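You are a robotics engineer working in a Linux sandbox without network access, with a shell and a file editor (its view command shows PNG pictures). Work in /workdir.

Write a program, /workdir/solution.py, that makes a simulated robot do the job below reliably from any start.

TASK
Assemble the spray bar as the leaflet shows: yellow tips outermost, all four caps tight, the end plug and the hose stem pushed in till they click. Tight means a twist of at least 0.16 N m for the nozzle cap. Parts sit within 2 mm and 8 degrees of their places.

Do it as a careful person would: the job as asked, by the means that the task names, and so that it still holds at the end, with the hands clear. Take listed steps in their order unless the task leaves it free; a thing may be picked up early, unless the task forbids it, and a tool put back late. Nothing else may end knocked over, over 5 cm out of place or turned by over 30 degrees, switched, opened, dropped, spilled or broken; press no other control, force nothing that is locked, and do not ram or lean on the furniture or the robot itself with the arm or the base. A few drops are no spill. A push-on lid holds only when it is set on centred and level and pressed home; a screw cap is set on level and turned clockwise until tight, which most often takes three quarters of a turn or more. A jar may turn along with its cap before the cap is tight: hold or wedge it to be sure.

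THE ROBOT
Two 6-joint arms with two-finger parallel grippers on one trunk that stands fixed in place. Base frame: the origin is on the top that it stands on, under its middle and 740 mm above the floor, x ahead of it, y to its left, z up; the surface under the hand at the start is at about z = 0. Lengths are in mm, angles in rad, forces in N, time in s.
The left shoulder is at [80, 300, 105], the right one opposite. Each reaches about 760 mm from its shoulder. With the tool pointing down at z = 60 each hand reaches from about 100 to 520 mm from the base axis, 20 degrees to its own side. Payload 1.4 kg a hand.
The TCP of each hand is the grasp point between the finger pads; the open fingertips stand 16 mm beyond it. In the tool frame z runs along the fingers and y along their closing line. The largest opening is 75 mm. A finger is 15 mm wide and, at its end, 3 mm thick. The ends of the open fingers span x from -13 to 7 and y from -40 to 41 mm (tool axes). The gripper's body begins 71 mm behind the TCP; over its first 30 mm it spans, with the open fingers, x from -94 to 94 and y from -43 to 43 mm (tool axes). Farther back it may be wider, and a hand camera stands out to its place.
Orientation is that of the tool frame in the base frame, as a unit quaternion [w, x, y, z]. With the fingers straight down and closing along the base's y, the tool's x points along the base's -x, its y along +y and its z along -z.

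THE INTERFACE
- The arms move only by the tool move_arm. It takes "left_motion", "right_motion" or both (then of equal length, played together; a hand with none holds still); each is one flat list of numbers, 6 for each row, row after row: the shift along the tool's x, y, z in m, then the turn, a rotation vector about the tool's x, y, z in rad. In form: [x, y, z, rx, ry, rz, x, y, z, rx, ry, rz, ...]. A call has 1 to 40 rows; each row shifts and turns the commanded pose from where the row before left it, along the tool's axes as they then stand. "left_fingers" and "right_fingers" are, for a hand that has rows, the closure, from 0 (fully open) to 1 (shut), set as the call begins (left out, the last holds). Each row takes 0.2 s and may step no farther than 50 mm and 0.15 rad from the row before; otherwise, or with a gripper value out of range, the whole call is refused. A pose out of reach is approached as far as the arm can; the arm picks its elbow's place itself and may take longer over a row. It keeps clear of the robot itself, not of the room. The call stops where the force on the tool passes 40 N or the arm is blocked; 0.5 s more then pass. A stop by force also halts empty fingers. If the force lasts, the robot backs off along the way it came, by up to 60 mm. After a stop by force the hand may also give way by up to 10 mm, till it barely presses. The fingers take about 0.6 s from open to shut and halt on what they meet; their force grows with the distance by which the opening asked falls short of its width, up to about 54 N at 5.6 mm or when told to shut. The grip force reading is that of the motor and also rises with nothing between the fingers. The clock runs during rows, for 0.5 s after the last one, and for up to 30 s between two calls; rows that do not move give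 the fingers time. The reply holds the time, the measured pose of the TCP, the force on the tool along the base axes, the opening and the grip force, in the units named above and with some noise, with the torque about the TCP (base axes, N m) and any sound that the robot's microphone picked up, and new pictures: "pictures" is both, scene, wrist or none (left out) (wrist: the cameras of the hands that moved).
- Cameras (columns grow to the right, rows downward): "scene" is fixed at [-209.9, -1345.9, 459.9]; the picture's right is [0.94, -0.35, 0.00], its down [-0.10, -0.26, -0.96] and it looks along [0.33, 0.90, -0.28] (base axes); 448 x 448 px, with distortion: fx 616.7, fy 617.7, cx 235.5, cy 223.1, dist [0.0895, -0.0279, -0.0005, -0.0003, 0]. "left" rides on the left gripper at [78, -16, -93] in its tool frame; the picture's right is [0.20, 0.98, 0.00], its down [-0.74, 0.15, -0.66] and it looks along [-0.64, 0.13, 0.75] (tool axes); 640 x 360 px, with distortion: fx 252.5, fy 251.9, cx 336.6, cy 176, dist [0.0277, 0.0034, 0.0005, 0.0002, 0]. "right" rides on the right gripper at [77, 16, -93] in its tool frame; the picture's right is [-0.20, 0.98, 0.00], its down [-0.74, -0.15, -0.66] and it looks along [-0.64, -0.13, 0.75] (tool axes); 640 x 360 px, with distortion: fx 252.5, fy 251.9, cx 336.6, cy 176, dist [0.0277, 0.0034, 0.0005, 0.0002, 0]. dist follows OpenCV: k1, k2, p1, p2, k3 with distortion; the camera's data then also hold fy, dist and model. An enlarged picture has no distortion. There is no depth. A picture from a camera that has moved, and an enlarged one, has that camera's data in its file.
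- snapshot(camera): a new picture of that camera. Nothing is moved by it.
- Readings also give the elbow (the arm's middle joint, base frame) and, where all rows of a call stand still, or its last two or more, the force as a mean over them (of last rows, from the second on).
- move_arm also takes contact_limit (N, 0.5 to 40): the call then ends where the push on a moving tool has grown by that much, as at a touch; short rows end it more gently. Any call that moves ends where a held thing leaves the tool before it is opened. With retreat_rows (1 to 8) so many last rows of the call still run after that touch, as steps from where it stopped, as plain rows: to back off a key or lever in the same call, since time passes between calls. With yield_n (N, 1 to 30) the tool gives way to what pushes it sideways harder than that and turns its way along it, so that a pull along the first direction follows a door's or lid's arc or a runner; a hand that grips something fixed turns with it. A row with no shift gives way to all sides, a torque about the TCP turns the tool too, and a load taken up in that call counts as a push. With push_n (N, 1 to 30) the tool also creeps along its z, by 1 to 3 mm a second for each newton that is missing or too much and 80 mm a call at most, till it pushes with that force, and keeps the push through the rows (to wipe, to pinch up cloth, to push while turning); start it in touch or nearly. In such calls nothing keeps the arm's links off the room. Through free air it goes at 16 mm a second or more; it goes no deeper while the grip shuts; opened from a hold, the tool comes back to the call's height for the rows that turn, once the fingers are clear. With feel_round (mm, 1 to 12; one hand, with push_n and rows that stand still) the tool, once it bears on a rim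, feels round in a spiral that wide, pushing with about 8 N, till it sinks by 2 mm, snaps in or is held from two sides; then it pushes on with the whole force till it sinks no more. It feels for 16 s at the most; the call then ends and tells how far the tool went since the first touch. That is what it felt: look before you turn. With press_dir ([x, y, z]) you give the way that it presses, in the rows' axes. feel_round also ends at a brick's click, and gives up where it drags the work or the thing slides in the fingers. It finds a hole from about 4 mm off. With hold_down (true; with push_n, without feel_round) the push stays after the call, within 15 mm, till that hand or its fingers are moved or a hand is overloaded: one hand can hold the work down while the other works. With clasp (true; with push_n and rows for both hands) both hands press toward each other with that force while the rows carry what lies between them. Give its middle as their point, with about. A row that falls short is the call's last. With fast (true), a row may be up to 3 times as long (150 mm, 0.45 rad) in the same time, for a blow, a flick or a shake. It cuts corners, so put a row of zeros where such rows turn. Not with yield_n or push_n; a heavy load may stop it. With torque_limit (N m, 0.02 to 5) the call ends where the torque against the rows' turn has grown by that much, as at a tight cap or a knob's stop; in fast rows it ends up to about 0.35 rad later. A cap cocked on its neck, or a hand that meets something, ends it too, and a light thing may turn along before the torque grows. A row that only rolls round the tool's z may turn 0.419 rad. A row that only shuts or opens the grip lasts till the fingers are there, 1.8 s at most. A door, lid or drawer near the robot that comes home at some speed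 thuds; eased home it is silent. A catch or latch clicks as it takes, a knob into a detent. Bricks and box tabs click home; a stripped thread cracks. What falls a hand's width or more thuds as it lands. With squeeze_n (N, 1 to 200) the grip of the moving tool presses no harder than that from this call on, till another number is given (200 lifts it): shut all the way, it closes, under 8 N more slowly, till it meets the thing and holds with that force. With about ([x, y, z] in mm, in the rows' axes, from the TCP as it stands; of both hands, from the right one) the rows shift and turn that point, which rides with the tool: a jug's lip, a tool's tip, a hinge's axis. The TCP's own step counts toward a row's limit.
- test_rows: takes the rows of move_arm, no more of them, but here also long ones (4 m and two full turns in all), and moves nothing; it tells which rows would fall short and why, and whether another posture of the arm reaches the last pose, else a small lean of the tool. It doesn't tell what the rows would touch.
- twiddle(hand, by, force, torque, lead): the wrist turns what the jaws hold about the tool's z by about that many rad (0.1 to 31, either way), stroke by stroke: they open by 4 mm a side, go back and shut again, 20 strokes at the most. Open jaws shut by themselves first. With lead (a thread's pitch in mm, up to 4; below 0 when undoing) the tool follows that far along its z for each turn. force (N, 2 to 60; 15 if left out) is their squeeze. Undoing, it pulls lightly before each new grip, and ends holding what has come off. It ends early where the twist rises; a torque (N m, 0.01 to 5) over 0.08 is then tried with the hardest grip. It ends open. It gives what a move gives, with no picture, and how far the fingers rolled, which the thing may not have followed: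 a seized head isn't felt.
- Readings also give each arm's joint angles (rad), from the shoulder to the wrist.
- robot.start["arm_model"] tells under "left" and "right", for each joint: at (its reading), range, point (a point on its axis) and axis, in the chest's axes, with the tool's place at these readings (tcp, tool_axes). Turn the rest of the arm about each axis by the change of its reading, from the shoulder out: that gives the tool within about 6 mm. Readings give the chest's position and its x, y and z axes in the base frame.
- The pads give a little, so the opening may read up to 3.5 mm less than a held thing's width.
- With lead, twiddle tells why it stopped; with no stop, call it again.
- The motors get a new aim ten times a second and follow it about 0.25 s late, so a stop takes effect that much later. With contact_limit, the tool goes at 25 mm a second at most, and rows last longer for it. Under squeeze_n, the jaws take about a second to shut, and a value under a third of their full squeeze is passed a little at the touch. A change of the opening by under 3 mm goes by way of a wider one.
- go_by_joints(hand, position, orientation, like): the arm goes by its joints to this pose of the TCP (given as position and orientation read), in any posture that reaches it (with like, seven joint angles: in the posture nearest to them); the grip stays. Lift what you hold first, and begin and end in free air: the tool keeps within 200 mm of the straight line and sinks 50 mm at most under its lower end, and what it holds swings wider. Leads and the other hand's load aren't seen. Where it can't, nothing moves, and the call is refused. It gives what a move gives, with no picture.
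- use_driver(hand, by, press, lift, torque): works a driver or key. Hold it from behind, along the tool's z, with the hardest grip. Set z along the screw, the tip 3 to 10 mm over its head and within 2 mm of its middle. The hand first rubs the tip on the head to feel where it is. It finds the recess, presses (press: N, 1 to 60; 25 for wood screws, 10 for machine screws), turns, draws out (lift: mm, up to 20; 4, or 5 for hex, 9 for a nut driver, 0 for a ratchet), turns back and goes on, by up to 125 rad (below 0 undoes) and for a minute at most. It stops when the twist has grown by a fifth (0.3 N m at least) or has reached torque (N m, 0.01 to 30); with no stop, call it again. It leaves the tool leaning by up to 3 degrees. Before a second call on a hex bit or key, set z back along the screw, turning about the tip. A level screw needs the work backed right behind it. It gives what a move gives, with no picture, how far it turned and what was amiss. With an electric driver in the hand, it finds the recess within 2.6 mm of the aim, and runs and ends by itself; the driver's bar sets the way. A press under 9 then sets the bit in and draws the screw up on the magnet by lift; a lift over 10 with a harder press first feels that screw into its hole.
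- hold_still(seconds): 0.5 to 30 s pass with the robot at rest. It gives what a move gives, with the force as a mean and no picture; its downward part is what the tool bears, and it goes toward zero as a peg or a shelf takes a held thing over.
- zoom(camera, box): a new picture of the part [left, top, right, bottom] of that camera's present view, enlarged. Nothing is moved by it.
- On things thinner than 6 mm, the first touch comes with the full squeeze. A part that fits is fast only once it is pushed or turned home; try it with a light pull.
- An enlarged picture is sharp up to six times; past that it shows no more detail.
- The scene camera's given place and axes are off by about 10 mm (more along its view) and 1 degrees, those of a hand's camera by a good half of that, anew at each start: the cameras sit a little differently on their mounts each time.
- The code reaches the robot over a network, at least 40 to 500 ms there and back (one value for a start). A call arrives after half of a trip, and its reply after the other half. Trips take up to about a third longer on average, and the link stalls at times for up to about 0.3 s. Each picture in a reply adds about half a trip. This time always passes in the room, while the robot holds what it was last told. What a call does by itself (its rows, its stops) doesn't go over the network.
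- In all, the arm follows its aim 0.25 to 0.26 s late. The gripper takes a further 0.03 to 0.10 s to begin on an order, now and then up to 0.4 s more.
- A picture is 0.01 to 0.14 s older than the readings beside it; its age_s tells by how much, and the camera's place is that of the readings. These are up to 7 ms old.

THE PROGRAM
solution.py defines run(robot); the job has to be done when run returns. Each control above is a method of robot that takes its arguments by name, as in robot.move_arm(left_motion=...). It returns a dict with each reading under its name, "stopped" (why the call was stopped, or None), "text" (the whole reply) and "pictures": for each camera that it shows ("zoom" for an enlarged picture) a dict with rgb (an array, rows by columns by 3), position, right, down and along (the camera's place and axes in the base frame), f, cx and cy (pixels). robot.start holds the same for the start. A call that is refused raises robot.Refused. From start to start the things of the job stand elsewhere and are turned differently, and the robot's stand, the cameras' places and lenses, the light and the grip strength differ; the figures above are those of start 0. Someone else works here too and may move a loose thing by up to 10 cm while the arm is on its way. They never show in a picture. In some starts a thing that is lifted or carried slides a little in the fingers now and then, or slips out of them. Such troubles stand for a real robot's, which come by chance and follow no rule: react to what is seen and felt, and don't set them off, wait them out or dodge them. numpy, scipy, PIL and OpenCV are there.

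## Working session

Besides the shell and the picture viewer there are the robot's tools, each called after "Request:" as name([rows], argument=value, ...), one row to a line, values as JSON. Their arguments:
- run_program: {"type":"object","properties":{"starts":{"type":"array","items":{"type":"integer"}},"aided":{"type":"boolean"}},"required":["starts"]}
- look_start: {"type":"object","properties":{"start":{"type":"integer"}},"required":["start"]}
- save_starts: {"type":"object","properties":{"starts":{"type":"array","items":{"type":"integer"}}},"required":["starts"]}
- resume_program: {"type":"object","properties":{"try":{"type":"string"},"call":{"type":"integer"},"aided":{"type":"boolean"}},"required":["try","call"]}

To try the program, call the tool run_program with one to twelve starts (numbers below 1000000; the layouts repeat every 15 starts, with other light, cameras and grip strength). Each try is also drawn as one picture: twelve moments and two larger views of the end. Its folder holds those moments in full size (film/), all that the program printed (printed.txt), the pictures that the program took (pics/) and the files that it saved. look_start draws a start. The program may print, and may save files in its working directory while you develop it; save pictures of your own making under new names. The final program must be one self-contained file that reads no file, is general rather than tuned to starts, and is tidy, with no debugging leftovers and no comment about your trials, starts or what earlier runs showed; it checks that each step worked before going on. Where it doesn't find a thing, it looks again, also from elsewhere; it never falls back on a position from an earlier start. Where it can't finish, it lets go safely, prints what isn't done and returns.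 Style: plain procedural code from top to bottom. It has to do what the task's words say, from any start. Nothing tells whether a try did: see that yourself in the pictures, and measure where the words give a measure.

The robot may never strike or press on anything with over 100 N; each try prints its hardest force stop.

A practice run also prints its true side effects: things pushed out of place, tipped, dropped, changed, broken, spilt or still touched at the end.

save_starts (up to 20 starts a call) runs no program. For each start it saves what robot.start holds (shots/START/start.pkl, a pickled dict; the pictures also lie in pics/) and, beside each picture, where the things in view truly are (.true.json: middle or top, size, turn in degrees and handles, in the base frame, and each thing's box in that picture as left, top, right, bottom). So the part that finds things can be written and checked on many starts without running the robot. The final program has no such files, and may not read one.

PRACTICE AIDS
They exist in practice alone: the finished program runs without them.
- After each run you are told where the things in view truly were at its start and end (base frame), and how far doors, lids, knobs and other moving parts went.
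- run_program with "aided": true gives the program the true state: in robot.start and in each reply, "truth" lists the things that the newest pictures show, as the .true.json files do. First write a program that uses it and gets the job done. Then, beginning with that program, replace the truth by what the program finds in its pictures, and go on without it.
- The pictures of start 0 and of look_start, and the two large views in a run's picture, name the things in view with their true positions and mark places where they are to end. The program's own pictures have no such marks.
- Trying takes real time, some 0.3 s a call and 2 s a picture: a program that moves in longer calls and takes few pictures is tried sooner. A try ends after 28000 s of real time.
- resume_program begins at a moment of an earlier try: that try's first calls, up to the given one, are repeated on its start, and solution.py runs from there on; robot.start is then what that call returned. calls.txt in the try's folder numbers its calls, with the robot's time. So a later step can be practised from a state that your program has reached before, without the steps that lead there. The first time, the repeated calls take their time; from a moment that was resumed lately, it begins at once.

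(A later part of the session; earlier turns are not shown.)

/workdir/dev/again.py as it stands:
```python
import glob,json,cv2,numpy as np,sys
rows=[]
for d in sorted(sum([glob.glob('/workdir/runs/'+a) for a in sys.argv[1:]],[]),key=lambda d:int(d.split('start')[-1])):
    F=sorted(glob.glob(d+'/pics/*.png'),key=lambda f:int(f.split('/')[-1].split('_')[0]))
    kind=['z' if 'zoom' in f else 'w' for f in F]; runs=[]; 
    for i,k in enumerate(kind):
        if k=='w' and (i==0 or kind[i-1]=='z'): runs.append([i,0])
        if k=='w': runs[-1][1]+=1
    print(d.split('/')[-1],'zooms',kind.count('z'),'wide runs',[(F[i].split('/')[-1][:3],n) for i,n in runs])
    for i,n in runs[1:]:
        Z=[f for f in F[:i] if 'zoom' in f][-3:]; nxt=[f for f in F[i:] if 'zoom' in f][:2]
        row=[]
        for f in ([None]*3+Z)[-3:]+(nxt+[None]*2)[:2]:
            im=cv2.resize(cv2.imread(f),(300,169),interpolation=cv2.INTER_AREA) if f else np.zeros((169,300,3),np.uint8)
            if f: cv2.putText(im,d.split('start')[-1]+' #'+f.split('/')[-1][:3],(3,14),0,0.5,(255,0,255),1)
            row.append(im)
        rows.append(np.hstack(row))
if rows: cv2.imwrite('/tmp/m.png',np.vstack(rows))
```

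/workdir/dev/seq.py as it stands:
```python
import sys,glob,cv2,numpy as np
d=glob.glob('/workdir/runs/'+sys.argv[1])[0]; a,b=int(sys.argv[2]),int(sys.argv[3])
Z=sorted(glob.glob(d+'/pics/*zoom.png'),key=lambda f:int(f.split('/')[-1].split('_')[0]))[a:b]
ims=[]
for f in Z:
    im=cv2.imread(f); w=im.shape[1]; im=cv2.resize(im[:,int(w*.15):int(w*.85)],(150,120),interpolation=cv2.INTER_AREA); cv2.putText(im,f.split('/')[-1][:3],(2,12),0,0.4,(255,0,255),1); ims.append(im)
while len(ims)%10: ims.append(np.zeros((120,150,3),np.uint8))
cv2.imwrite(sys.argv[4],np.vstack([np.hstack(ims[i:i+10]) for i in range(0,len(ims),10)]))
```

View /tmp/m_ends.png

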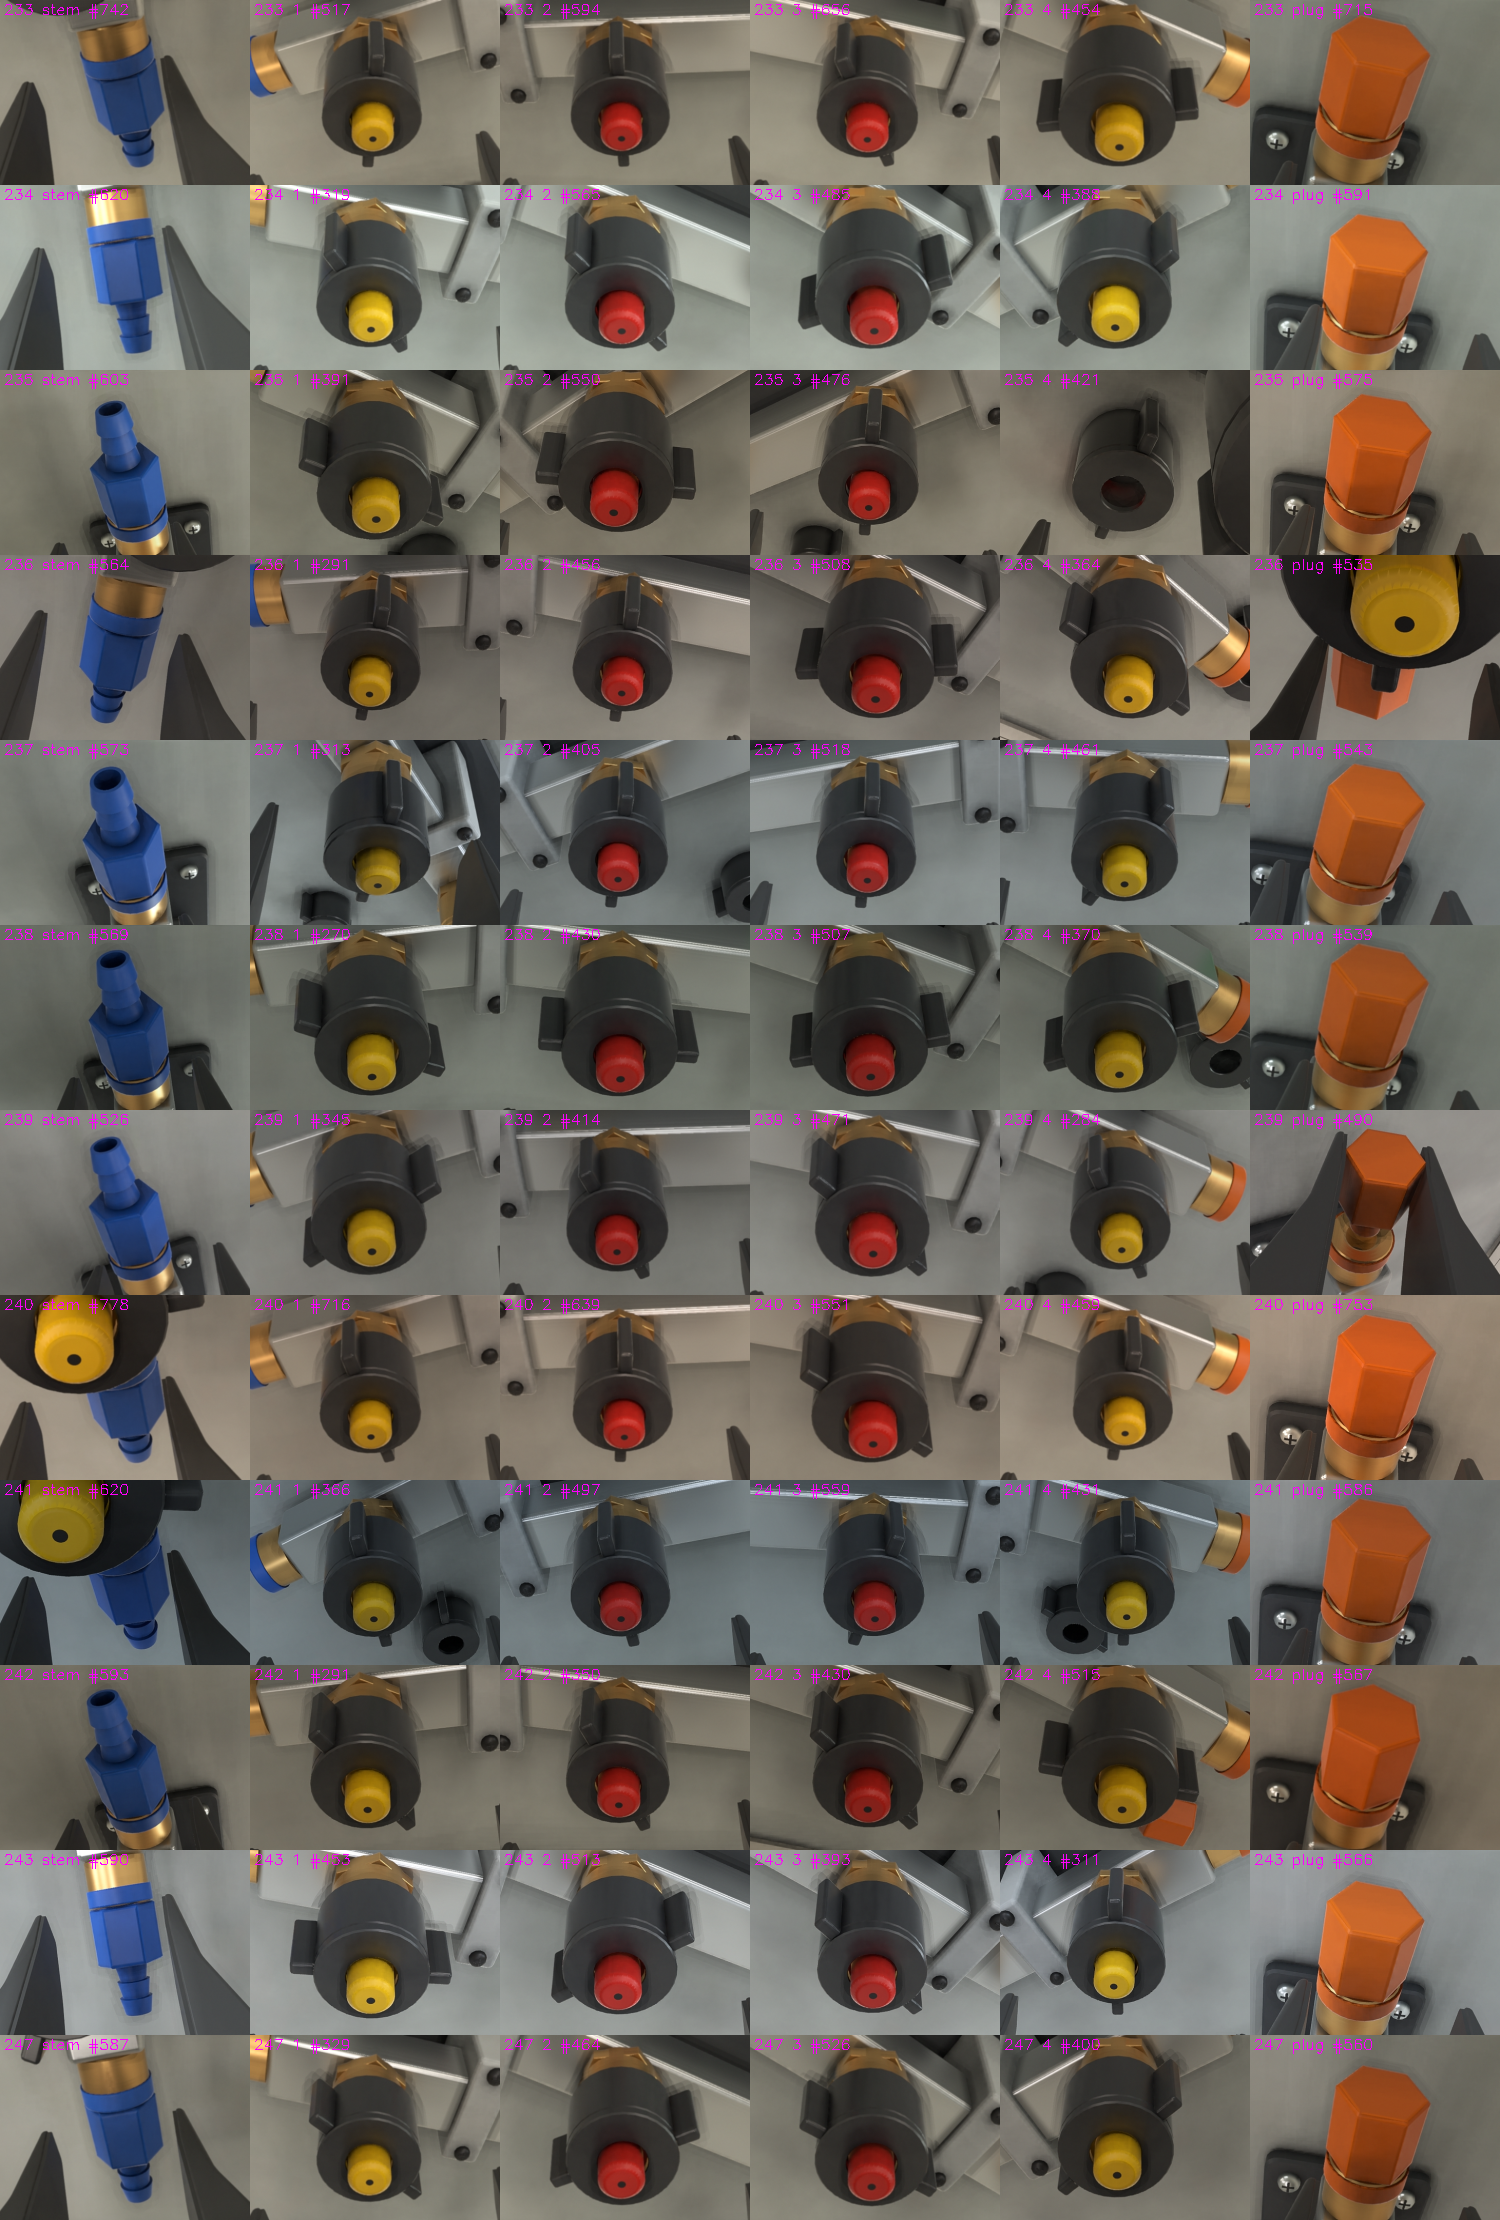

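View /tmp/m_again.png

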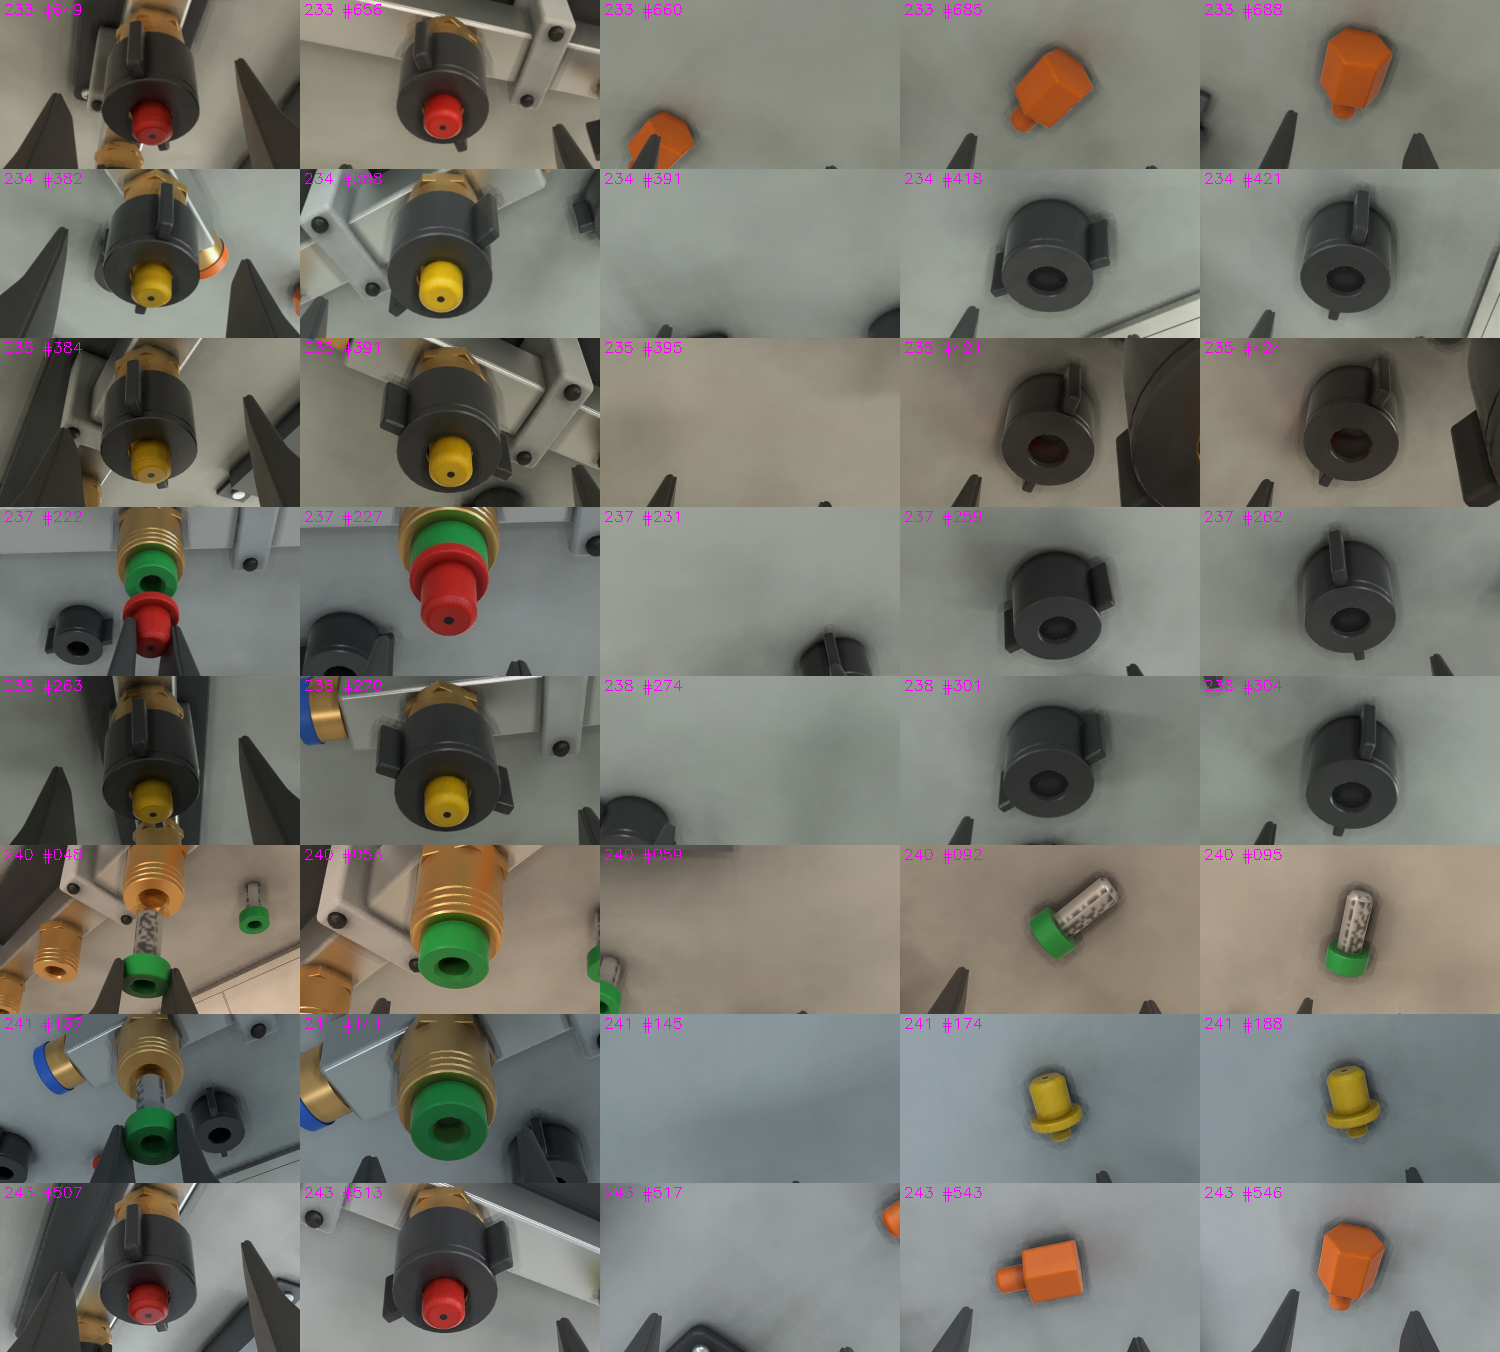

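Request:
run_program(starts=[244,245,246,248,249,250,251,252,253,254,255,257])

```text
start 244: the program ran to its end; ended at 1097 s after 571 calls; force stops 0; side effects: none; picture: runs/069_start244/film.png
truly, at the start (base frame, mm): tip filter middle [31.0, 142.0, 15.0], turned 98.0 degrees; spray tip middle [305.0, -327.0, 11.0], turned -24.0 degrees; tip filter middle [182.0, 211.0, 15.0], turned -135.0 degrees; spray tip middle [377.0, -441.0, 11.0], turned -117.0 degrees; tip filter middle [457.0, -209.0, 15.0], turned 18.0 degrees; spray tip middle [449.0, -25.0, 11.0], turned -124.0 degrees; tip filter middle [81.0, -152.0, 15.0], turned 41.0 degrees; spray tip middle [404.0, -28.0, 11.0], turned -78.0 degrees; nozzle cap middle [253.0, 241.0, 11.0], turned 157.0 degrees; nozzle cap middle [103.0, -65.0, 11.0], turned -102.0 degrees; nozzle cap middle [247.0, -432.0, 11.0], turned -81.0 degrees; nozzle cap middle [383.0, -297.0, 11.0], turned -55.0 degrees; end plug middle [382.0, 258.0, 10.0], turned -97.0 degrees; hose stem middle [434.0, -331.0, 10.0], turned 142.0 degrees; spray bar leaflet middle [595.0, -92.0, 133.0], turned -87.0 degrees
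truly, at the end (base frame, mm): tip filter middle [340.0, -21.0, 69.0], turned -156.0 degrees; spray tip middle [339.0, -177.0, 89.0], turned 36.0 degrees; tip filter middle [340.0, 57.0, 69.0], turned -178.0 degrees; spray tip middle [340.0, -99.0, 89.0], turned 48.0 degrees; tip filter middle [340.0, -177.0, 69.0], turned -41.0 degrees; spray tip middle [340.0, -21.0, 89.0], turned -140.0 degrees; spray tip middle [340.0, 57.0, 89.0], turned -123.0 degrees; nozzle cap middle [340.0, 57.0, 79.0], turned 135.0 degrees; nozzle cap middle [340.0, -21.0, 79.0], turned -89.0 degrees; nozzle cap middle [340.0, -177.0, 79.0], turned 59.0 degrees; nozzle cap middle [340.0, -99.0, 79.0], turned -134.0 degrees; end plug middle [340.0, 110.0, 40.0], turned 180.0 degrees; hose stem middle [340.0, -239.0, 40.0], turned 0.0 degrees; clear strainer dome middle [230.0, -760.0, 29.0], turned -90.0 degrees; blue ring nut middle [320.0, -740.0, 9.0], turned -90.0 degrees; clogged screen middle [410.0, -740.0, 25.0], turned -90.0 degrees
The spray bar is assembled.

start 245: the program ran to its end; ended at 1126 s after 504 calls; force stops 0; side effects: none; picture: runs/069_start245/film.png
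truly, at the start (base frame, mm): tip filter middle [283.0, -178.0, 15.0], turned 16.0 degrees; spray tip middle [466.0, -374.0, 11.0], turned 168.0 degrees; tip filter middle [301.0, 173.0, 15.0], turned -90.0 degrees; tip filter middle [142.0, 15.0, 15.0], turned -43.0 degrees; spray tip middle [75.0, -456.0, 11.0], turned 68.0 degrees; tip filter middle [160.0, -29.0, 15.0], turned 101.0 degrees; spray tip middle [421.0, -500.0, 11.0], turned -72.0 degrees; nozzle cap middle [452.0, -49.0, 11.0], turned 178.0 degrees; nozzle cap middle [379.0, -430.0, 11.0], turned -93.0 degrees; nozzle cap middle [440.0, -126.0, 11.0], turned 109.0 degrees; end plug middle [464.0, 121.0, 10.0], turned -116.0 degrees; hose stem middle [290.0, -477.0, 10.0], turned 118.0 degrees; spray bar leaflet middle [606.0, -246.0, 133.0], turned -88.0 degrees
truly, at the end (base frame, mm): tip filter middle [340.0, -277.0, 69.0], turned -118.0 degrees; spray tip middle [340.0, -43.0, 89.0], turned -163.0 degrees; tip filter middle [340.0, -43.0, 69.0], turned -105.0 degrees; spray tip middle [340.0, -121.0, 89.0], turned -167.0 degrees; tip filter middle [340.0, -121.0, 69.0], turned -117.0 degrees; spray tip middle [340.0, -199.0, 89.0], turned -97.0 degrees; tip filter middle [340.0, -199.0, 69.0], turned -50.0 degrees; spray tip middle [339.0, -277.0, 89.0], turned -58.0 degrees; nozzle cap middle [340.0, -43.0, 79.0], turned 138.0 degrees; nozzle cap middle [340.0, -121.0, 79.0], turned -104.0 degrees; nozzle cap middle [340.0, -277.0, 79.0], turned 0.0 degrees; nozzle cap middle [340.0, -199.0, 79.0], turned -151.0 degrees; end plug middle [340.0, 10.0, 40.0], turned 180.0 degrees; hose stem middle [340.0, -339.0, 40.0], turned 180.0 degrees; clear strainer dome middle [230.0, -860.0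, 29.0], turned -90.0 degrees; clogged screen middle [410.0, -840.0, 25.0], turned -90.0 degrees
The spray bar is assembled.

start 246: the program ran to its end; ended at 1330 s after 706 calls; force stops 0; side effects: none; picture: runs/069_start246/film.png
truly, at the start (base frame, mm): tip filter middle [419.0, -106.0, 15.0], turned 148.0 degrees; tip filter middle [150.0, 107.0, 15.0], turned 124.0 degrees; spray tip middle [406.0, 121.0, 11.0], turned -1.0 degrees; tip filter middle [460.0, 37.0, 15.0], turned -18.0 degrees; spray tip middle [277.0, -23.0, 11.0], turned -126.0 degrees; tip filter middle [111.0, 33.0, 15.0], turned 120.0 degrees; spray tip middle [128.0, -116.0, 11.0], turned -129.0 degrees; nozzle cap middle [418.0, 232.0, 11.0], turned -88.0 degrees; nozzle cap middle [37.0, 161.0, 11.0], turned -170.0 degrees; nozzle cap middle [271.0, -237.0, 11.0], turned -6.0 degrees; nozzle cap middle [126.0, -47.0, 11.0], turned -26.0 degrees; end plug middle [480.0, 319.0, 10.0], turned -128.0 degrees; hose stem middle [449.0, -228.0, 10.0], turned 169.0 degrees; spray bar leaflet middle [595.0, 68.0, 133.0], turned -91.0 degrees; clogged screen middle [410.0, -640.0, 25.0], turned -90.0 degrees
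truly, at the end (base frame, mm): spray tip middle [340.0, -77.0, 89.0], turned -111.0 degrees; tip filter middle [340.0, 157.0, 69.0], turned -102.0 degrees; spray tip middle [340.0, 79.0, 89.0], turned -1.0 degrees; tip filter middle [340.0, 1.0, 69.0], turned -3.0 degrees; spray tip middle [340.0, 1.0, 89.0], turned -5.0 degrees; tip filter middle [340.0, 79.0, 69.0], turned 152.0 degrees; spray tip middle [340.0, 157.0, 89.0], turned -144.0 degrees; nozzle cap middle [340.0, 157.0, 79.0], turned 150.0 degrees; nozzle cap middle [340.0, 79.0, 79.0], turned 60.0 degrees; nozzle cap middle [340.0, -77.0, 79.0], turned 46.0 degrees; nozzle cap middle [340.0, 1.0, 79.0], turned -178.0 degrees; end plug middle [340.0, 210.0, 40.0], turned 177.0 degrees; hose stem middle [340.0, -139.0, 40.0], turned 0.0 degrees; clear strainer dome middle [230.0, -660.0, 29.0], turned -90.0 degrees; blue ring nut middle [320.0, -640.0, 9.0], turned -90.0 degrees; clogged screen middle [410.0, -640.0, 25.0], turned -90.0 degrees
The spray bar is assembled.

start 248: the program ran to its end; ended at 1427 s after 705 calls; force stops 0; side effects: none; picture: runs/069_start248/film.png
truly, at the start (base frame, mm): tip filter middle [184.0, -193.0, 7.0], turned 115.0 degrees; spray tip middle [149.0, -383.0, 8.0], turned 88.0 degrees; tip filter middle [382.0, 28.0, 15.0], turned 156.0 degrees; spray tip middle [135.0, -60.0, 11.0], turned -100.0 degrees; tip filter middle [278.0, -143.0, 15.0], turned -84.0 degrees; spray tip middle [415.0, -98.0, 11.0], turned 131.0 degrees; tip filter middle [380.0, -352.0, 15.0], turned 16.0 degrees; spray tip middle [405.0, -230.0, 11.0], turned -157.0 degrees; nozzle cap middle [520.0, 98.0, 11.0], turned -179.0 degrees; nozzle cap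 middle [287.0, -13.0, 11.0], turned -161.0 degrees; nozzle cap middle [348.0, -463.0, 11.0], turned 77.0 degrees; nozzle cap middle [45.0, -450.0, 11.0], turned 123.0 degrees; end plug middle [268.0, 127.0, 10.0], turned -92.0 degrees; hose stem middle [292.0, -549.0, 10.0], turned 166.0 degrees; spray bar leaflet middle [581.0, -223.0, 133.0], turned -96.0 degrees
truly, at the end (base frame, mm): spray tip middle [339.0, -93.0, 89.0], turned 41.0 degrees; tip filter middle [340.0, -93.0, 69.0], turned -142.0 degrees; spray tip middle [340.0, -171.0, 89.0], turned -130.0 degrees; spray tip middle [340.0, -249.0, 89.0], turned 176.0 degrees; spray tip middle [340.0, -326.0, 89.0], turned -147.0 degrees; nozzle cap middle [340.0, -93.0, 79.0], turned -61.0 degrees; nozzle cap middle [340.0, -171.0, 79.0], turned -148.0 degrees; nozzle cap middle [340.0, -327.0, 79.0], turned 166.0 degrees; nozzle cap middle [340.0, -249.0, 79.0], turned -165.0 degrees; end plug middle [340.0, -40.0, 40.0], turned 180.0 degrees; hose stem middle [340.0, -389.0, 40.0], turned 1.0 degrees; clear strainer dome middle [230.0, -910.0, 29.0], turned -90.0 degrees; clogged screen middle [410.0, -890.0, 25.0], turned -90.0 degrees
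The spray bar is assembled.

start 249: the program ran to its end; ended at 1195 s after 544 calls; force stops 0; side effects: none; picture: runs/069_start249/film.png
truly, at the start (base frame, mm): tip filter middle [296.0, 340.0, 15.0], turned 38.0 degrees; spray tip middle [311.0, -222.0, 11.0], turned -155.0 degrees; tip filter middle [278.0, 49.0, 15.0], turned -75.0 degrees; spray tip middle [291.0, 114.0, 11.0], turned 89.0 degrees; tip filter middle [117.0, -112.0, 15.0], turned 105.0 degrees; spray tip middle [129.0, -377.0, 11.0], turned 17.0 degrees; tip filter middle [417.0, 165.0, 15.0], turned 38.0 degrees; spray tip middle [379.0, -335.0, 11.0], turned -128.0 degrees; nozzle cap middle [216.0, 242.0, 11.0], turned 22.0 degrees; nozzle cap middle [395.0, 112.0, 11.0], turned 81.0 degrees; nozzle cap middle [158.0, -452.0, 11.0], turned 18.0 degrees; nozzle cap middle [115.0, -39.0, 11.0], turned -108.0 degrees; end plug middle [303.0, 192.0, 10.0], turned -124.0 degrees; hose stem middle [360.0, -251.0, 10.0], turned 119.0 degrees; spray bar leaflet middle [595.0, 48.0, 133.0], turned -87.0 degrees
truly, at the end (base frame, mm): spray tip middle [340.0, 58.0, 89.0], turned -110.0 degrees; tip filter middle [340.0, -99.0, 69.0], turned 150.0 degrees; spray tip middle [340.0, -21.0, 89.0], turned 104.0 degrees; tip filter middle [340.0, -177.0, 69.0], turned 16.0 degrees; spray tip middle [340.0, -99.0, 89.0], turned -72.0 degrees; spray tip middle [340.0, -177.0, 89.0], turned -23.0 degrees; nozzle cap middle [340.0, 57.0, 79.0], turned -75.0 degrees; nozzle cap middle [340.0, -21.0, 79.0], turned 150.0 degrees; nozzle cap middle [340.0, -177.0, 79.0], turned -105.0 degrees; nozzle cap middle [340.0, -99.0, 79.0], turned -135.0 degrees; end plug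 middle [340.0, 110.0, 40.0], turned 180.0 degrees; hose stem middle [340.0, -239.0, 40.0], turned 1.0 degrees; clear strainer dome middle [230.0, -760.0, 29.0], turned -90.0 degrees; blue ring nut middle [320.0, -740.0, 9.0], turned -90.0 degrees; clogged screen middle [410.0, -740.0, 25.0], turned -90.0 degrees
The spray bar is assembled.

start 250: the program ran to its end; ended at 990 s after 516 calls; force stops 0; side effects: none; picture: runs/069_start250/film.png
truly, at the start (base frame, mm): tip filter middle [263.0, -86.0, 15.0], turned -14.0 degrees; spray tip middle [263.0, 259.0, 11.0], turned 22.0 degrees; tip filter middle [271.0, 57.0, 15.0], turned 143.0 degrees; spray tip middle [389.0, -174.0, 11.0], turned -161.0 degrees; tip filter middle [219.0, 350.0, 15.0], turned -42.0 degrees; spray tip middle [412.0, 147.0, 11.0], turned -125.0 degrees; tip filter middle [161.0, -163.0, 15.0], turned -129.0 degrees; spray tip middle [118.0, -5.0, 11.0], turned -155.0 degrees; nozzle cap middle [197.0, 423.0, 11.0], turned 15.0 degrees; nozzle cap middle [422.0, 212.0, 11.0], turned 3.0 degrees; nozzle cap middle [427.0, -4.0, 11.0], turned 106.0 degrees; nozzle cap middle [322.0, -325.0, 11.0], turned 158.0 degrees; end plug middle [279.0, 329.0, 10.0], turned -124.0 degrees; hose stem middle [517.0, -218.0, 10.0], turned 107.0 degrees; spray bar leaflet middle [611.0, 84.0, 133.0], turned -90.0 degrees; clogged screen middle [410.0, -640.0, 25.0], turned -90.0 degrees
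truly, at the end (base frame, mm): tip filter middle [340.0, 1.0, 69.0], turned 27.0 degrees; spray tip middle [340.0, 157.0, 89.0], turned -38.0 degrees; tip filter middle [340.0, 79.0, 69.0], turned -175.0 degrees; spray tip middle [340.0, 1.0, 89.0], turned -44.0 degrees; spray tip middle [340.0, 79.0, 89.0], turned -125.0 degrees; tip filter middle [340.0, -77.0, 69.0], turned -87.0 degrees; spray tip middle [340.0, -77.0, 89.0], turned -140.0 degrees; nozzle cap middle [340.0, 157.0, 79.0], turned 0.0 degrees; nozzle cap middle [340.0, 79.0, 79.0], turned -14.0 degrees; nozzle cap middle [340.0, 1.0, 79.0], turned 151.0 degrees; nozzle cap middle [340.0, -77.0, 79.0], turned -119.0 degrees; end plug middle [340.0, 210.0, 40.0], turned 1.0 degrees; hose stem middle [340.0, -139.0, 40.0], turned 1.0 degrees; clear strainer dome middle [230.0, -660.0, 29.0], turned -90.0 degrees; blue ring nut middle [320.0, -640.0, 9.0], turned -90.0 degrees; clogged screen middle [410.0, -640.0, 25.0], turned -90.0 degrees
The spray bar is assembled.

start 251: the program ran to its end; ended at 1286 s after 582 calls; force stops 0; side effects: none; picture: runs/069_start251/film.png
truly, at the start (base frame, mm): tip filter middle [39.0, 583.0, 15.0], turned 95.0 degrees; spray tip middle [237.0, 65.0, 11.0], turned 36.0 degrees; spray tip middle [164.0, 0.0, 11.0], turned -44.0 degrees; tip filter middle [291.0, 150.0, 15.0], turned -106.0 degrees; spray tip middle [255.0, 258.0, 11.0], turned -157.0 degrees; nozzle cap middle [96.0, 631.0, 11.0], turned -12.0 degrees; nozzle cap middle [347.0, 529.0, 11.0], turned -127.0 degrees; nozzle cap middle [67.0, 110.0, 11.0], turned -45.0 degrees; nozzle cap middle [450.0, 34.0, 11.0], turned -67.0 degrees; end plug middle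 [458.0, 631.0, 10.0], turned -116.0 degrees; hose stem middle [365.0, 76.0, 10.0], turned 146.0 degrees; clogged screen middle [410.0, -340.0, 25.0], turned -90.0 degrees; blue ring nut middle [320.0, -340.0, 9.0], turned -90.0 degrees; spray bar leaflet middle [580.0, 347.0, 133.0], turned -80.0 degrees; clear strainer dome middle [230.0, -360.0, 29.0], turned -90.0 degrees; strainer leaflet middle [599.0, -490.0, 133.0], turned -90.0 degrees
truly, at the end (base frame, mm): tip filter middle [340.0, 301.0, 69.0], turned -61.0 degrees; spray tip middle [340.0, 379.0, 89.0], turned -159.0 degrees; tip filter middle [340.0, 379.0, 69.0], turned -27.0 degrees; spray tip middle [340.0, 302.0, 89.0], turned 77.0 degrees; tip filter middle [340.0, 223.0, 69.0], turned 158.0 degrees; spray tip middle [340.0, 223.0, 89.0], turned -143.0 degrees; nozzle cap middle [340.0, 457.0, 79.0], turned -172.0 degrees; nozzle cap middle [340.0, 379.0, 79.0], turned -76.0 degrees; nozzle cap middle [340.0, 301.0, 79.0], turned 30.0 degrees; nozzle cap middle [340.0, 223.0, 79.0], turned -29.0 degrees; end plug middle [340.0, 510.0, 40.0], turned 0.0 degrees; hose stem middle [340.0, 161.0, 40.0], turned 0.0 degrees; clean screen middle [230.0, -630.0, 25.0], turned -90.0 degrees; clear strainer dome middle [230.0, -360.0, 29.0], turned -90.0 degrees; blue ring nut middle [320.0, -340.0, 9.0], turned -90.0 degrees; red scrap tray middle [370.0, -690.0, 18.0], turned -90.0 degrees
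The spray bar is assembled.

start 252: the program ran to its end; ended at 1158 s after 546 calls; force stops 0; side effects: none; picture: runs/069_start252/film.png
truly, at the start (base frame, mm): tip filter middle [282.0, 205.0, 15.0], turned -30.0 degrees; spray tip middle [229.0, -93.0, 15.0], turned -100.0 degrees; tip filter middle [274.0, 151.0, 15.0], turned -1.0 degrees; spray tip middle [138.0, -21.0, 11.0], turned 13.0 degrees; tip filter middle [165.0, 46.0, 15.0], turned -36.0 degrees; spray tip middle [402.0, 64.0, 11.0], turned -60.0 degrees; tip filter middle [454.0, -49.0, 15.0], turned 133.0 degrees; spray tip middle [161.0, 250.0, 11.0], turned -22.0 degrees; nozzle cap middle [435.0, 326.0, 11.0], turned -106.0 degrees; nozzle cap middle [440.0, 135.0, 11.0], turned 101.0 degrees; nozzle cap middle [94.0, -115.0, 11.0], turned 40.0 degrees; nozzle cap middle [312.0, -189.0, 11.0], turned -147.0 degrees; end plug middle [355.0, 340.0, 10.0], turned -130.0 degrees; hose stem middle [315.0, -64.0, 10.0], turned 168.0 degrees; clogged screen middle [410.0, -540.0, 25.0], turned -90.0 degrees; spray bar leaflet middle [603.0, 121.0, 133.0], turned -88.0 degrees
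truly, at the end (base frame, mm): tip filter middle [340.0, 179.0, 69.0], turned 29.0 degrees; spray tip middle [341.0, 23.0, 89.0], turned -69.0 degrees; tip filter middle [340.0, 257.0, 69.0], turned 103.0 degrees; spray tip middle [340.0, 101.0, 89.0], turned 57.0 degrees; tip filter middle [340.0, 101.0, 69.0], turned -66.0 degrees; spray tip middle [340.0, 179.0, 89.0], turned -89.0 degrees; tip filter middle [340.0, 23.0, 69.0], turned 150.0 degrees; spray tip middle [340.0, 257.0, 89.0], turned -38.0 degrees; nozzle cap middle [340.0, 257.0, 79.0], turned -165.0 degrees; nozzle cap middle [340.0, 179.0, 79.0], turned 165.0 degrees; nozzle cap middle [340.0, 101.0, 79.0], turned 150.0 degrees; nozzle cap middle [340.0, 23.0, 79.0], turned -104.0 degrees; end plug middle [340.0, 310.0, 40.0], turned 180.0 degrees; hose stem middle [340.0, -39.0, 40.0], turned 0.0 degrees; clear strainer dome middle [230.0, -560.0, 29.0], turned -90.0 degrees; blue ring nut middle [320.0, -540.0, 9.0], turned -90.0 degrees
The spray bar is assembled.

start 253: the program ran to its end; ended at 1165 s after 569 calls; force stops 2, the hardest at 42 N; side effects: none; picture: runs/069_start253/film.png
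truly, at the start (base frame, mm): spray tip middle [250.0, 34.0, 11.0], turned 143.0 degrees; tip filter middle [318.0, -131.0, 21.0], turned -137.0 degrees; spray tip middle [283.0, -90.0, 11.0], turned 69.0 degrees; tip filter middle [280.0, -203.0, 15.0], turned -91.0 degrees; spray tip middle [165.0, -345.0, 11.0], turned -158.0 degrees; tip filter middle [313.0, 11.0, 15.0], turned 157.0 degrees; spray tip middle [441.0, -335.0, 11.0], turned 58.0 degrees; nozzle cap middle [320.0, 151.0, 11.0], turned 48.0 degrees; nozzle cap middle [369.0, 31.0, 11.0], turned -109.0 degrees; nozzle cap middle [278.0, -397.0, 11.0], turned -99.0 degrees; nozzle cap middle [127.0, -531.0, 11.0], turned 147.0 degrees; end plug middle [416.0, 160.0, 10.0], turned -79.0 degrees; hose stem middle [413.0, -416.0, 10.0], turned 135.0 degrees; spray bar leaflet middle [579.0, -75.0, 133.0], turned -94.0 degrees
truly, at the end (base frame, mm): tip filter middle [340.0, -43.0, 69.0], turned 66.0 degrees; spray tip middle [340.0, -43.0, 89.0], turned 84.0 degrees; tip filter middle [340.0, -277.0, 69.0], turned -42.0 degrees; spray tip middle [339.0, -121.0, 89.0], turned 144.0 degrees; tip filter middle [340.0, -199.0, 69.0], turned -136.0 degrees; spray tip middle [340.0, -199.0, 89.0], turned 52.0 degrees; spray tip middle [340.0, -277.0, 89.0], turned -108.0 degrees; nozzle cap middle [340.0, -43.0, 79.0], turned -58.0 degrees; nozzle cap middle [340.0, -121.0, 79.0], turned -58.0 degrees; nozzle cap middle [340.0, -199.0, 79.0], turned -141.0 degrees; nozzle cap middle [340.0, -277.0, 79.0], turned -89.0 degrees; end plug middle [340.0, 10.0, 40.0], turned 180.0 degrees; hose stem middle [340.0, -339.0, 40.0], turned 1.0 degrees; blue ring nut middle [320.0, -840.0, 9.0], turned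 -90.0 degrees; clear strainer dome middle [230.0, -860.0, 29.0], turned -90.0 degrees; clogged screen middle [410.0, -840.0, 25.0], turned -90.0 degrees
The spray bar is assembled.

start 254: the program ran to its end; ended at 954 s after 466 calls; force stops 0; side effects: none; picture: runs/069_start254/film.png
truly, at the start (base frame, mm): tip filter middle [274.0, -138.0, 15.0], turned 85.0 degrees; spray tip middle [293.0, -267.0, 11.0], turned 64.0 degrees; tip filter middle [415.0, -338.0, 15.0], turned -112.0 degrees; spray tip middle [473.0, -197.0, 11.0], turned -117.0 degrees; tip filter middle [406.0, -11.0, 15.0], turned -160.0 degrees; spray tip middle [195.0, -565.0, 11.0], turned -14.0 degrees; tip filter middle [412.0, -192.0, 15.0], turned 108.0 degrees; spray tip middle [396.0, -381.0, 11.0], turned 156.0 degrees; nozzle cap middle [452.0, -77.0, 11.0], turned -89.0 degrees; nozzle cap middle [240.0, 111.0, 11.0], turned 146.0 degrees; nozzle cap middle [171.0, -479.0, 11.0], turned -6.0 degrees; nozzle cap middle [392.0, -465.0, 11.0], turned -16.0 degrees; end plug middle [423.0, 66.0, 10.0], turned -146.0 degrees; hose stem middle [351.0, -547.0, 10.0], turned 124.0 degrees; spray bar leaflet middle [604.0, -208.0, 133.0], turned -90.0 degrees
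truly, at the end (base frame, mm): tip filter middle [340.0, -171.0, 69.0], turned 28.0 degrees; spray tip middle [339.0, -93.0, 89.0], turned 169.0 degrees; spray tip middle [339.0, -171.0, 89.0], turned -163.0 degrees; tip filter middle [340.0, -93.0, 69.0], turned -130.0 degrees; spray tip middle [339.0, -249.0, 89.0], turned 92.0 degrees; tip filter middle [340.0, -249.0, 69.0], turned 108.0 degrees; spray tip middle [340.0, -326.0, 89.0], turned -144.0 degrees; nozzle cap middle [340.0, -171.0, 79.0], turned -150.0 degrees; nozzle cap middle [340.0, -93.0, 79.0], turned 59.0 degrees; nozzle cap middle [340.0, -327.0, 79.0], turned -91.0 degrees; nozzle cap middle [340.0, -249.0, 79.0], turned 61.0 degrees; end plug middle [340.0, -40.0, 40.0], turned 180.0 degrees; hose stem middle [340.0, -389.0, 40.0], turned 179.0 degrees; clear strainer dome middle [230.0, -910.0, 29.0], turned -90.0 degrees; clogged screen middle [410.0, -890.0, 25.0], turned -90.0 degrees
The spray bar is assembled.

start 255: the program ran to its end; ended at 1442 s after 653 calls; force stops 0; side effects: none; picture: runs/069_start255/film.png
truly, at the start (base frame, mm): tip filter middle [416.0, 106.0, 15.0], turned 86.0 degrees; spray tip middle [258.0, -244.0, 8.0], turned 47.0 degrees; tip filter middle [301.0, -49.0, 15.0], turned -117.0 degrees; spray tip middle [276.0, -568.0, 11.0], turned 135.0 degrees; tip filter middle [432.0, -108.0, 15.0], turned -137.0 degrees; spray tip middle [368.0, -427.0, 11.0], turned 80.0 degrees; spray tip middle [259.0, -181.0, 11.0], turned 159.0 degrees; nozzle cap middle [301.0, 205.0, 11.0], turned 19.0 degrees; nozzle cap middle [163.0, -314.0, 11.0], turned 174.0 degrees; nozzle cap middle [180.0, -172.0, 11.0], turned 14.0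 degrees; end plug middle [263.0, 126.0, 10.0], turned -76.0 degrees; hose stem middle [364.0, -552.0, 10.0], turned 170.0 degrees; spray bar leaflet middle [603.0, -139.0, 133.0], turned -86.0 degrees
truly, at the end (base frame, mm): tip filter middle [340.0, -93.0, 69.0], turned 54.0 degrees; spray tip middle [340.0, -327.0, 89.0], turned -125.0 degrees; spray tip middle [340.0, -249.0, 89.0], turned -76.0 degrees; tip filter middle [340.0, -327.0, 69.0], turned -77.0 degrees; spray tip middle [340.0, -171.0, 89.0], turned -176.0 degrees; spray tip middle [339.0, -93.0, 89.0], turned 144.0 degrees; nozzle cap middle [340.0, -93.0, 79.0], turned -89.0 degrees; nozzle cap middle [340.0, -171.0, 79.0], turned -150.0 degrees; nozzle cap middle [340.0, -249.0, 79.0], turned -119.0 degrees; nozzle cap middle [340.0, -327.0, 79.0], turned 15.0 degrees; end plug middle [340.0, -40.0, 40.0], turned 180.0 degrees; hose stem middle [340.0, -389.0, 40.0], turned 0.0 degrees; blue ring nut middle [320.0, -890.0, 9.0], turned -90.0 degrees; clear strainer dome middle [230.0, -910.0, 29.0], turned -90.0 degrees; clogged screen middle [410.0, -890.0, 25.0], turned -90.0 degrees
The spray bar is assembled.

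start 257: the program ran to its end; ended at 1144 s after 543 calls; force stops 0; side effects: none; picture: runs/069_start257/film.png
truly, at the start (base frame, mm): tip filter middle [286.0, 68.0, 15.0], turned 149.0 degrees; spray tip middle [338.0, -462.0, 11.0], turned 30.0 degrees; tip filter middle [167.0, -126.0, 15.0], turned 161.0 degrees; spray tip middle [151.0, -210.0, 11.0], turned -129.0 degrees; tip filter middle [368.0, 144.0, 15.0], turned -34.0 degrees; spray tip middle [138.0, -254.0, 11.0], turned -58.0 degrees; tip filter middle [270.0, -250.0, 15.0], turned -134.0 degrees; spray tip middle [280.0, -86.0, 11.0], turned -69.0 degrees; nozzle cap middle [71.0, -137.0, 11.0], turned -46.0 degrees; nozzle cap middle [275.0, -142.0, 11.0], turned 82.0 degrees; nozzle cap middle [101.0, -502.0, 11.0], turned -12.0 degrees; nozzle cap middle [269.0, -342.0, 11.0], turned 139.0 degrees; end plug middle [403.0, 8.0, 10.0], turned -105.0 degrees; hose stem middle [332.0, -389.0, 10.0], turned 118.0 degrees; spray bar leaflet middle [566.0, -284.0, 133.0], turned -86.0 degrees
truly, at the end (base frame, mm): tip filter middle [340.0, -121.0, 69.0], turned 179.0 degrees; spray tip middle [340.0, -277.0, 89.0], turned -147.0 degrees; tip filter middle [340.0, -199.0, 69.0], turned 26.0 degrees; spray tip middle [340.0, -120.0, 89.0], turned -53.0 degrees; tip filter middle [340.0, -43.0, 69.0], turned -52.0 degrees; spray tip middle [340.0, -199.0, 89.0], turned -133.0 degrees; spray tip middle [340.0, -43.0, 89.0], turned 96.0 degrees; nozzle cap middle [340.0, -121.0, 79.0], turned -90.0 degrees; nozzle cap middle [340.0, -43.0, 79.0], turned 107.0 degrees; nozzle cap middle [340.0, -277.0, 79.0], turned 61.0 degrees; nozzle cap middle [340.0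, -199.0, 79.0], turned -149.0 degrees; end plug middle [340.0, 10.0, 40.0], turned 180.0 degrees; hose stem middle [340.0, -339.0, 40.0], turned 2.0 degrees; clear strainer dome middle [230.0, -860.0, 29.0], turned -90.0 degrees; clogged screen middle [410.0, -840.0, 25.0], turned -90.0 degrees; spray bar leaflet middle [566.0, -284.0, 133.0], turned -86.0 degrees
The spray bar is assembled.
```

```bash
cd /workdir && python dev/ends.py '069*'; cp /tmp/m.png /tmp/m_ends.png; python dev/again.py '069*'; cp /tmp/m.png /tmp/m_again.png; grep -v -E " (move_arm|zoom|test_rows|snapshot)$" runs/069_start253/calls.txt; ls runs/069_start253/film; python dev/seq.py 069_start253 0 150 /tmp/m_seq.png; python -c "
import cv2
for n in ('ends','again'):
    im=cv2.imread(f'/tmp/m_{n}.png'); cv2.imwrite(f'/tmp/m_{n}.png',cv2.resize(im,None,fx=.72,fy=.72,interpolation=cv2.INTER_AREA))"
```

```text
069_start244 zooms 143 wide runs [('000', 39)]
069_start245 zooms 136 wide runs [('000', 39)]
069_start246 zooms 148 wide runs [('000', 39), ('039', 36)]
069_start248 zooms 170 wide runs [('000', 39), ('305', 36)]
069_start249 zooms 135 wide runs [('000', 39)]
069_start250 zooms 134 wide runs [('000', 39)]
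069_start251 zooms 153 wide runs [('000', 39), ('071', 36)]
069_start252 zooms 155 wide runs [('000', 39)]
069_start253 zooms 147 wide runs [('000', 39)]
069_start254 zooms 132 wide runs [('000', 39)]
069_start255 zooms 162 wide runs [('000', 39), ('129', 36)]
069_start257 zooms 144 wide runs [('000', 39)]
00_0s.png
01_40s.png
02_81s.png
03_125s.png
04_183s.png
05_259s.png
06_363s.png
07_514s.png
08_715s.png
09_846s.png
10_994s.png
11_1165s.png
```

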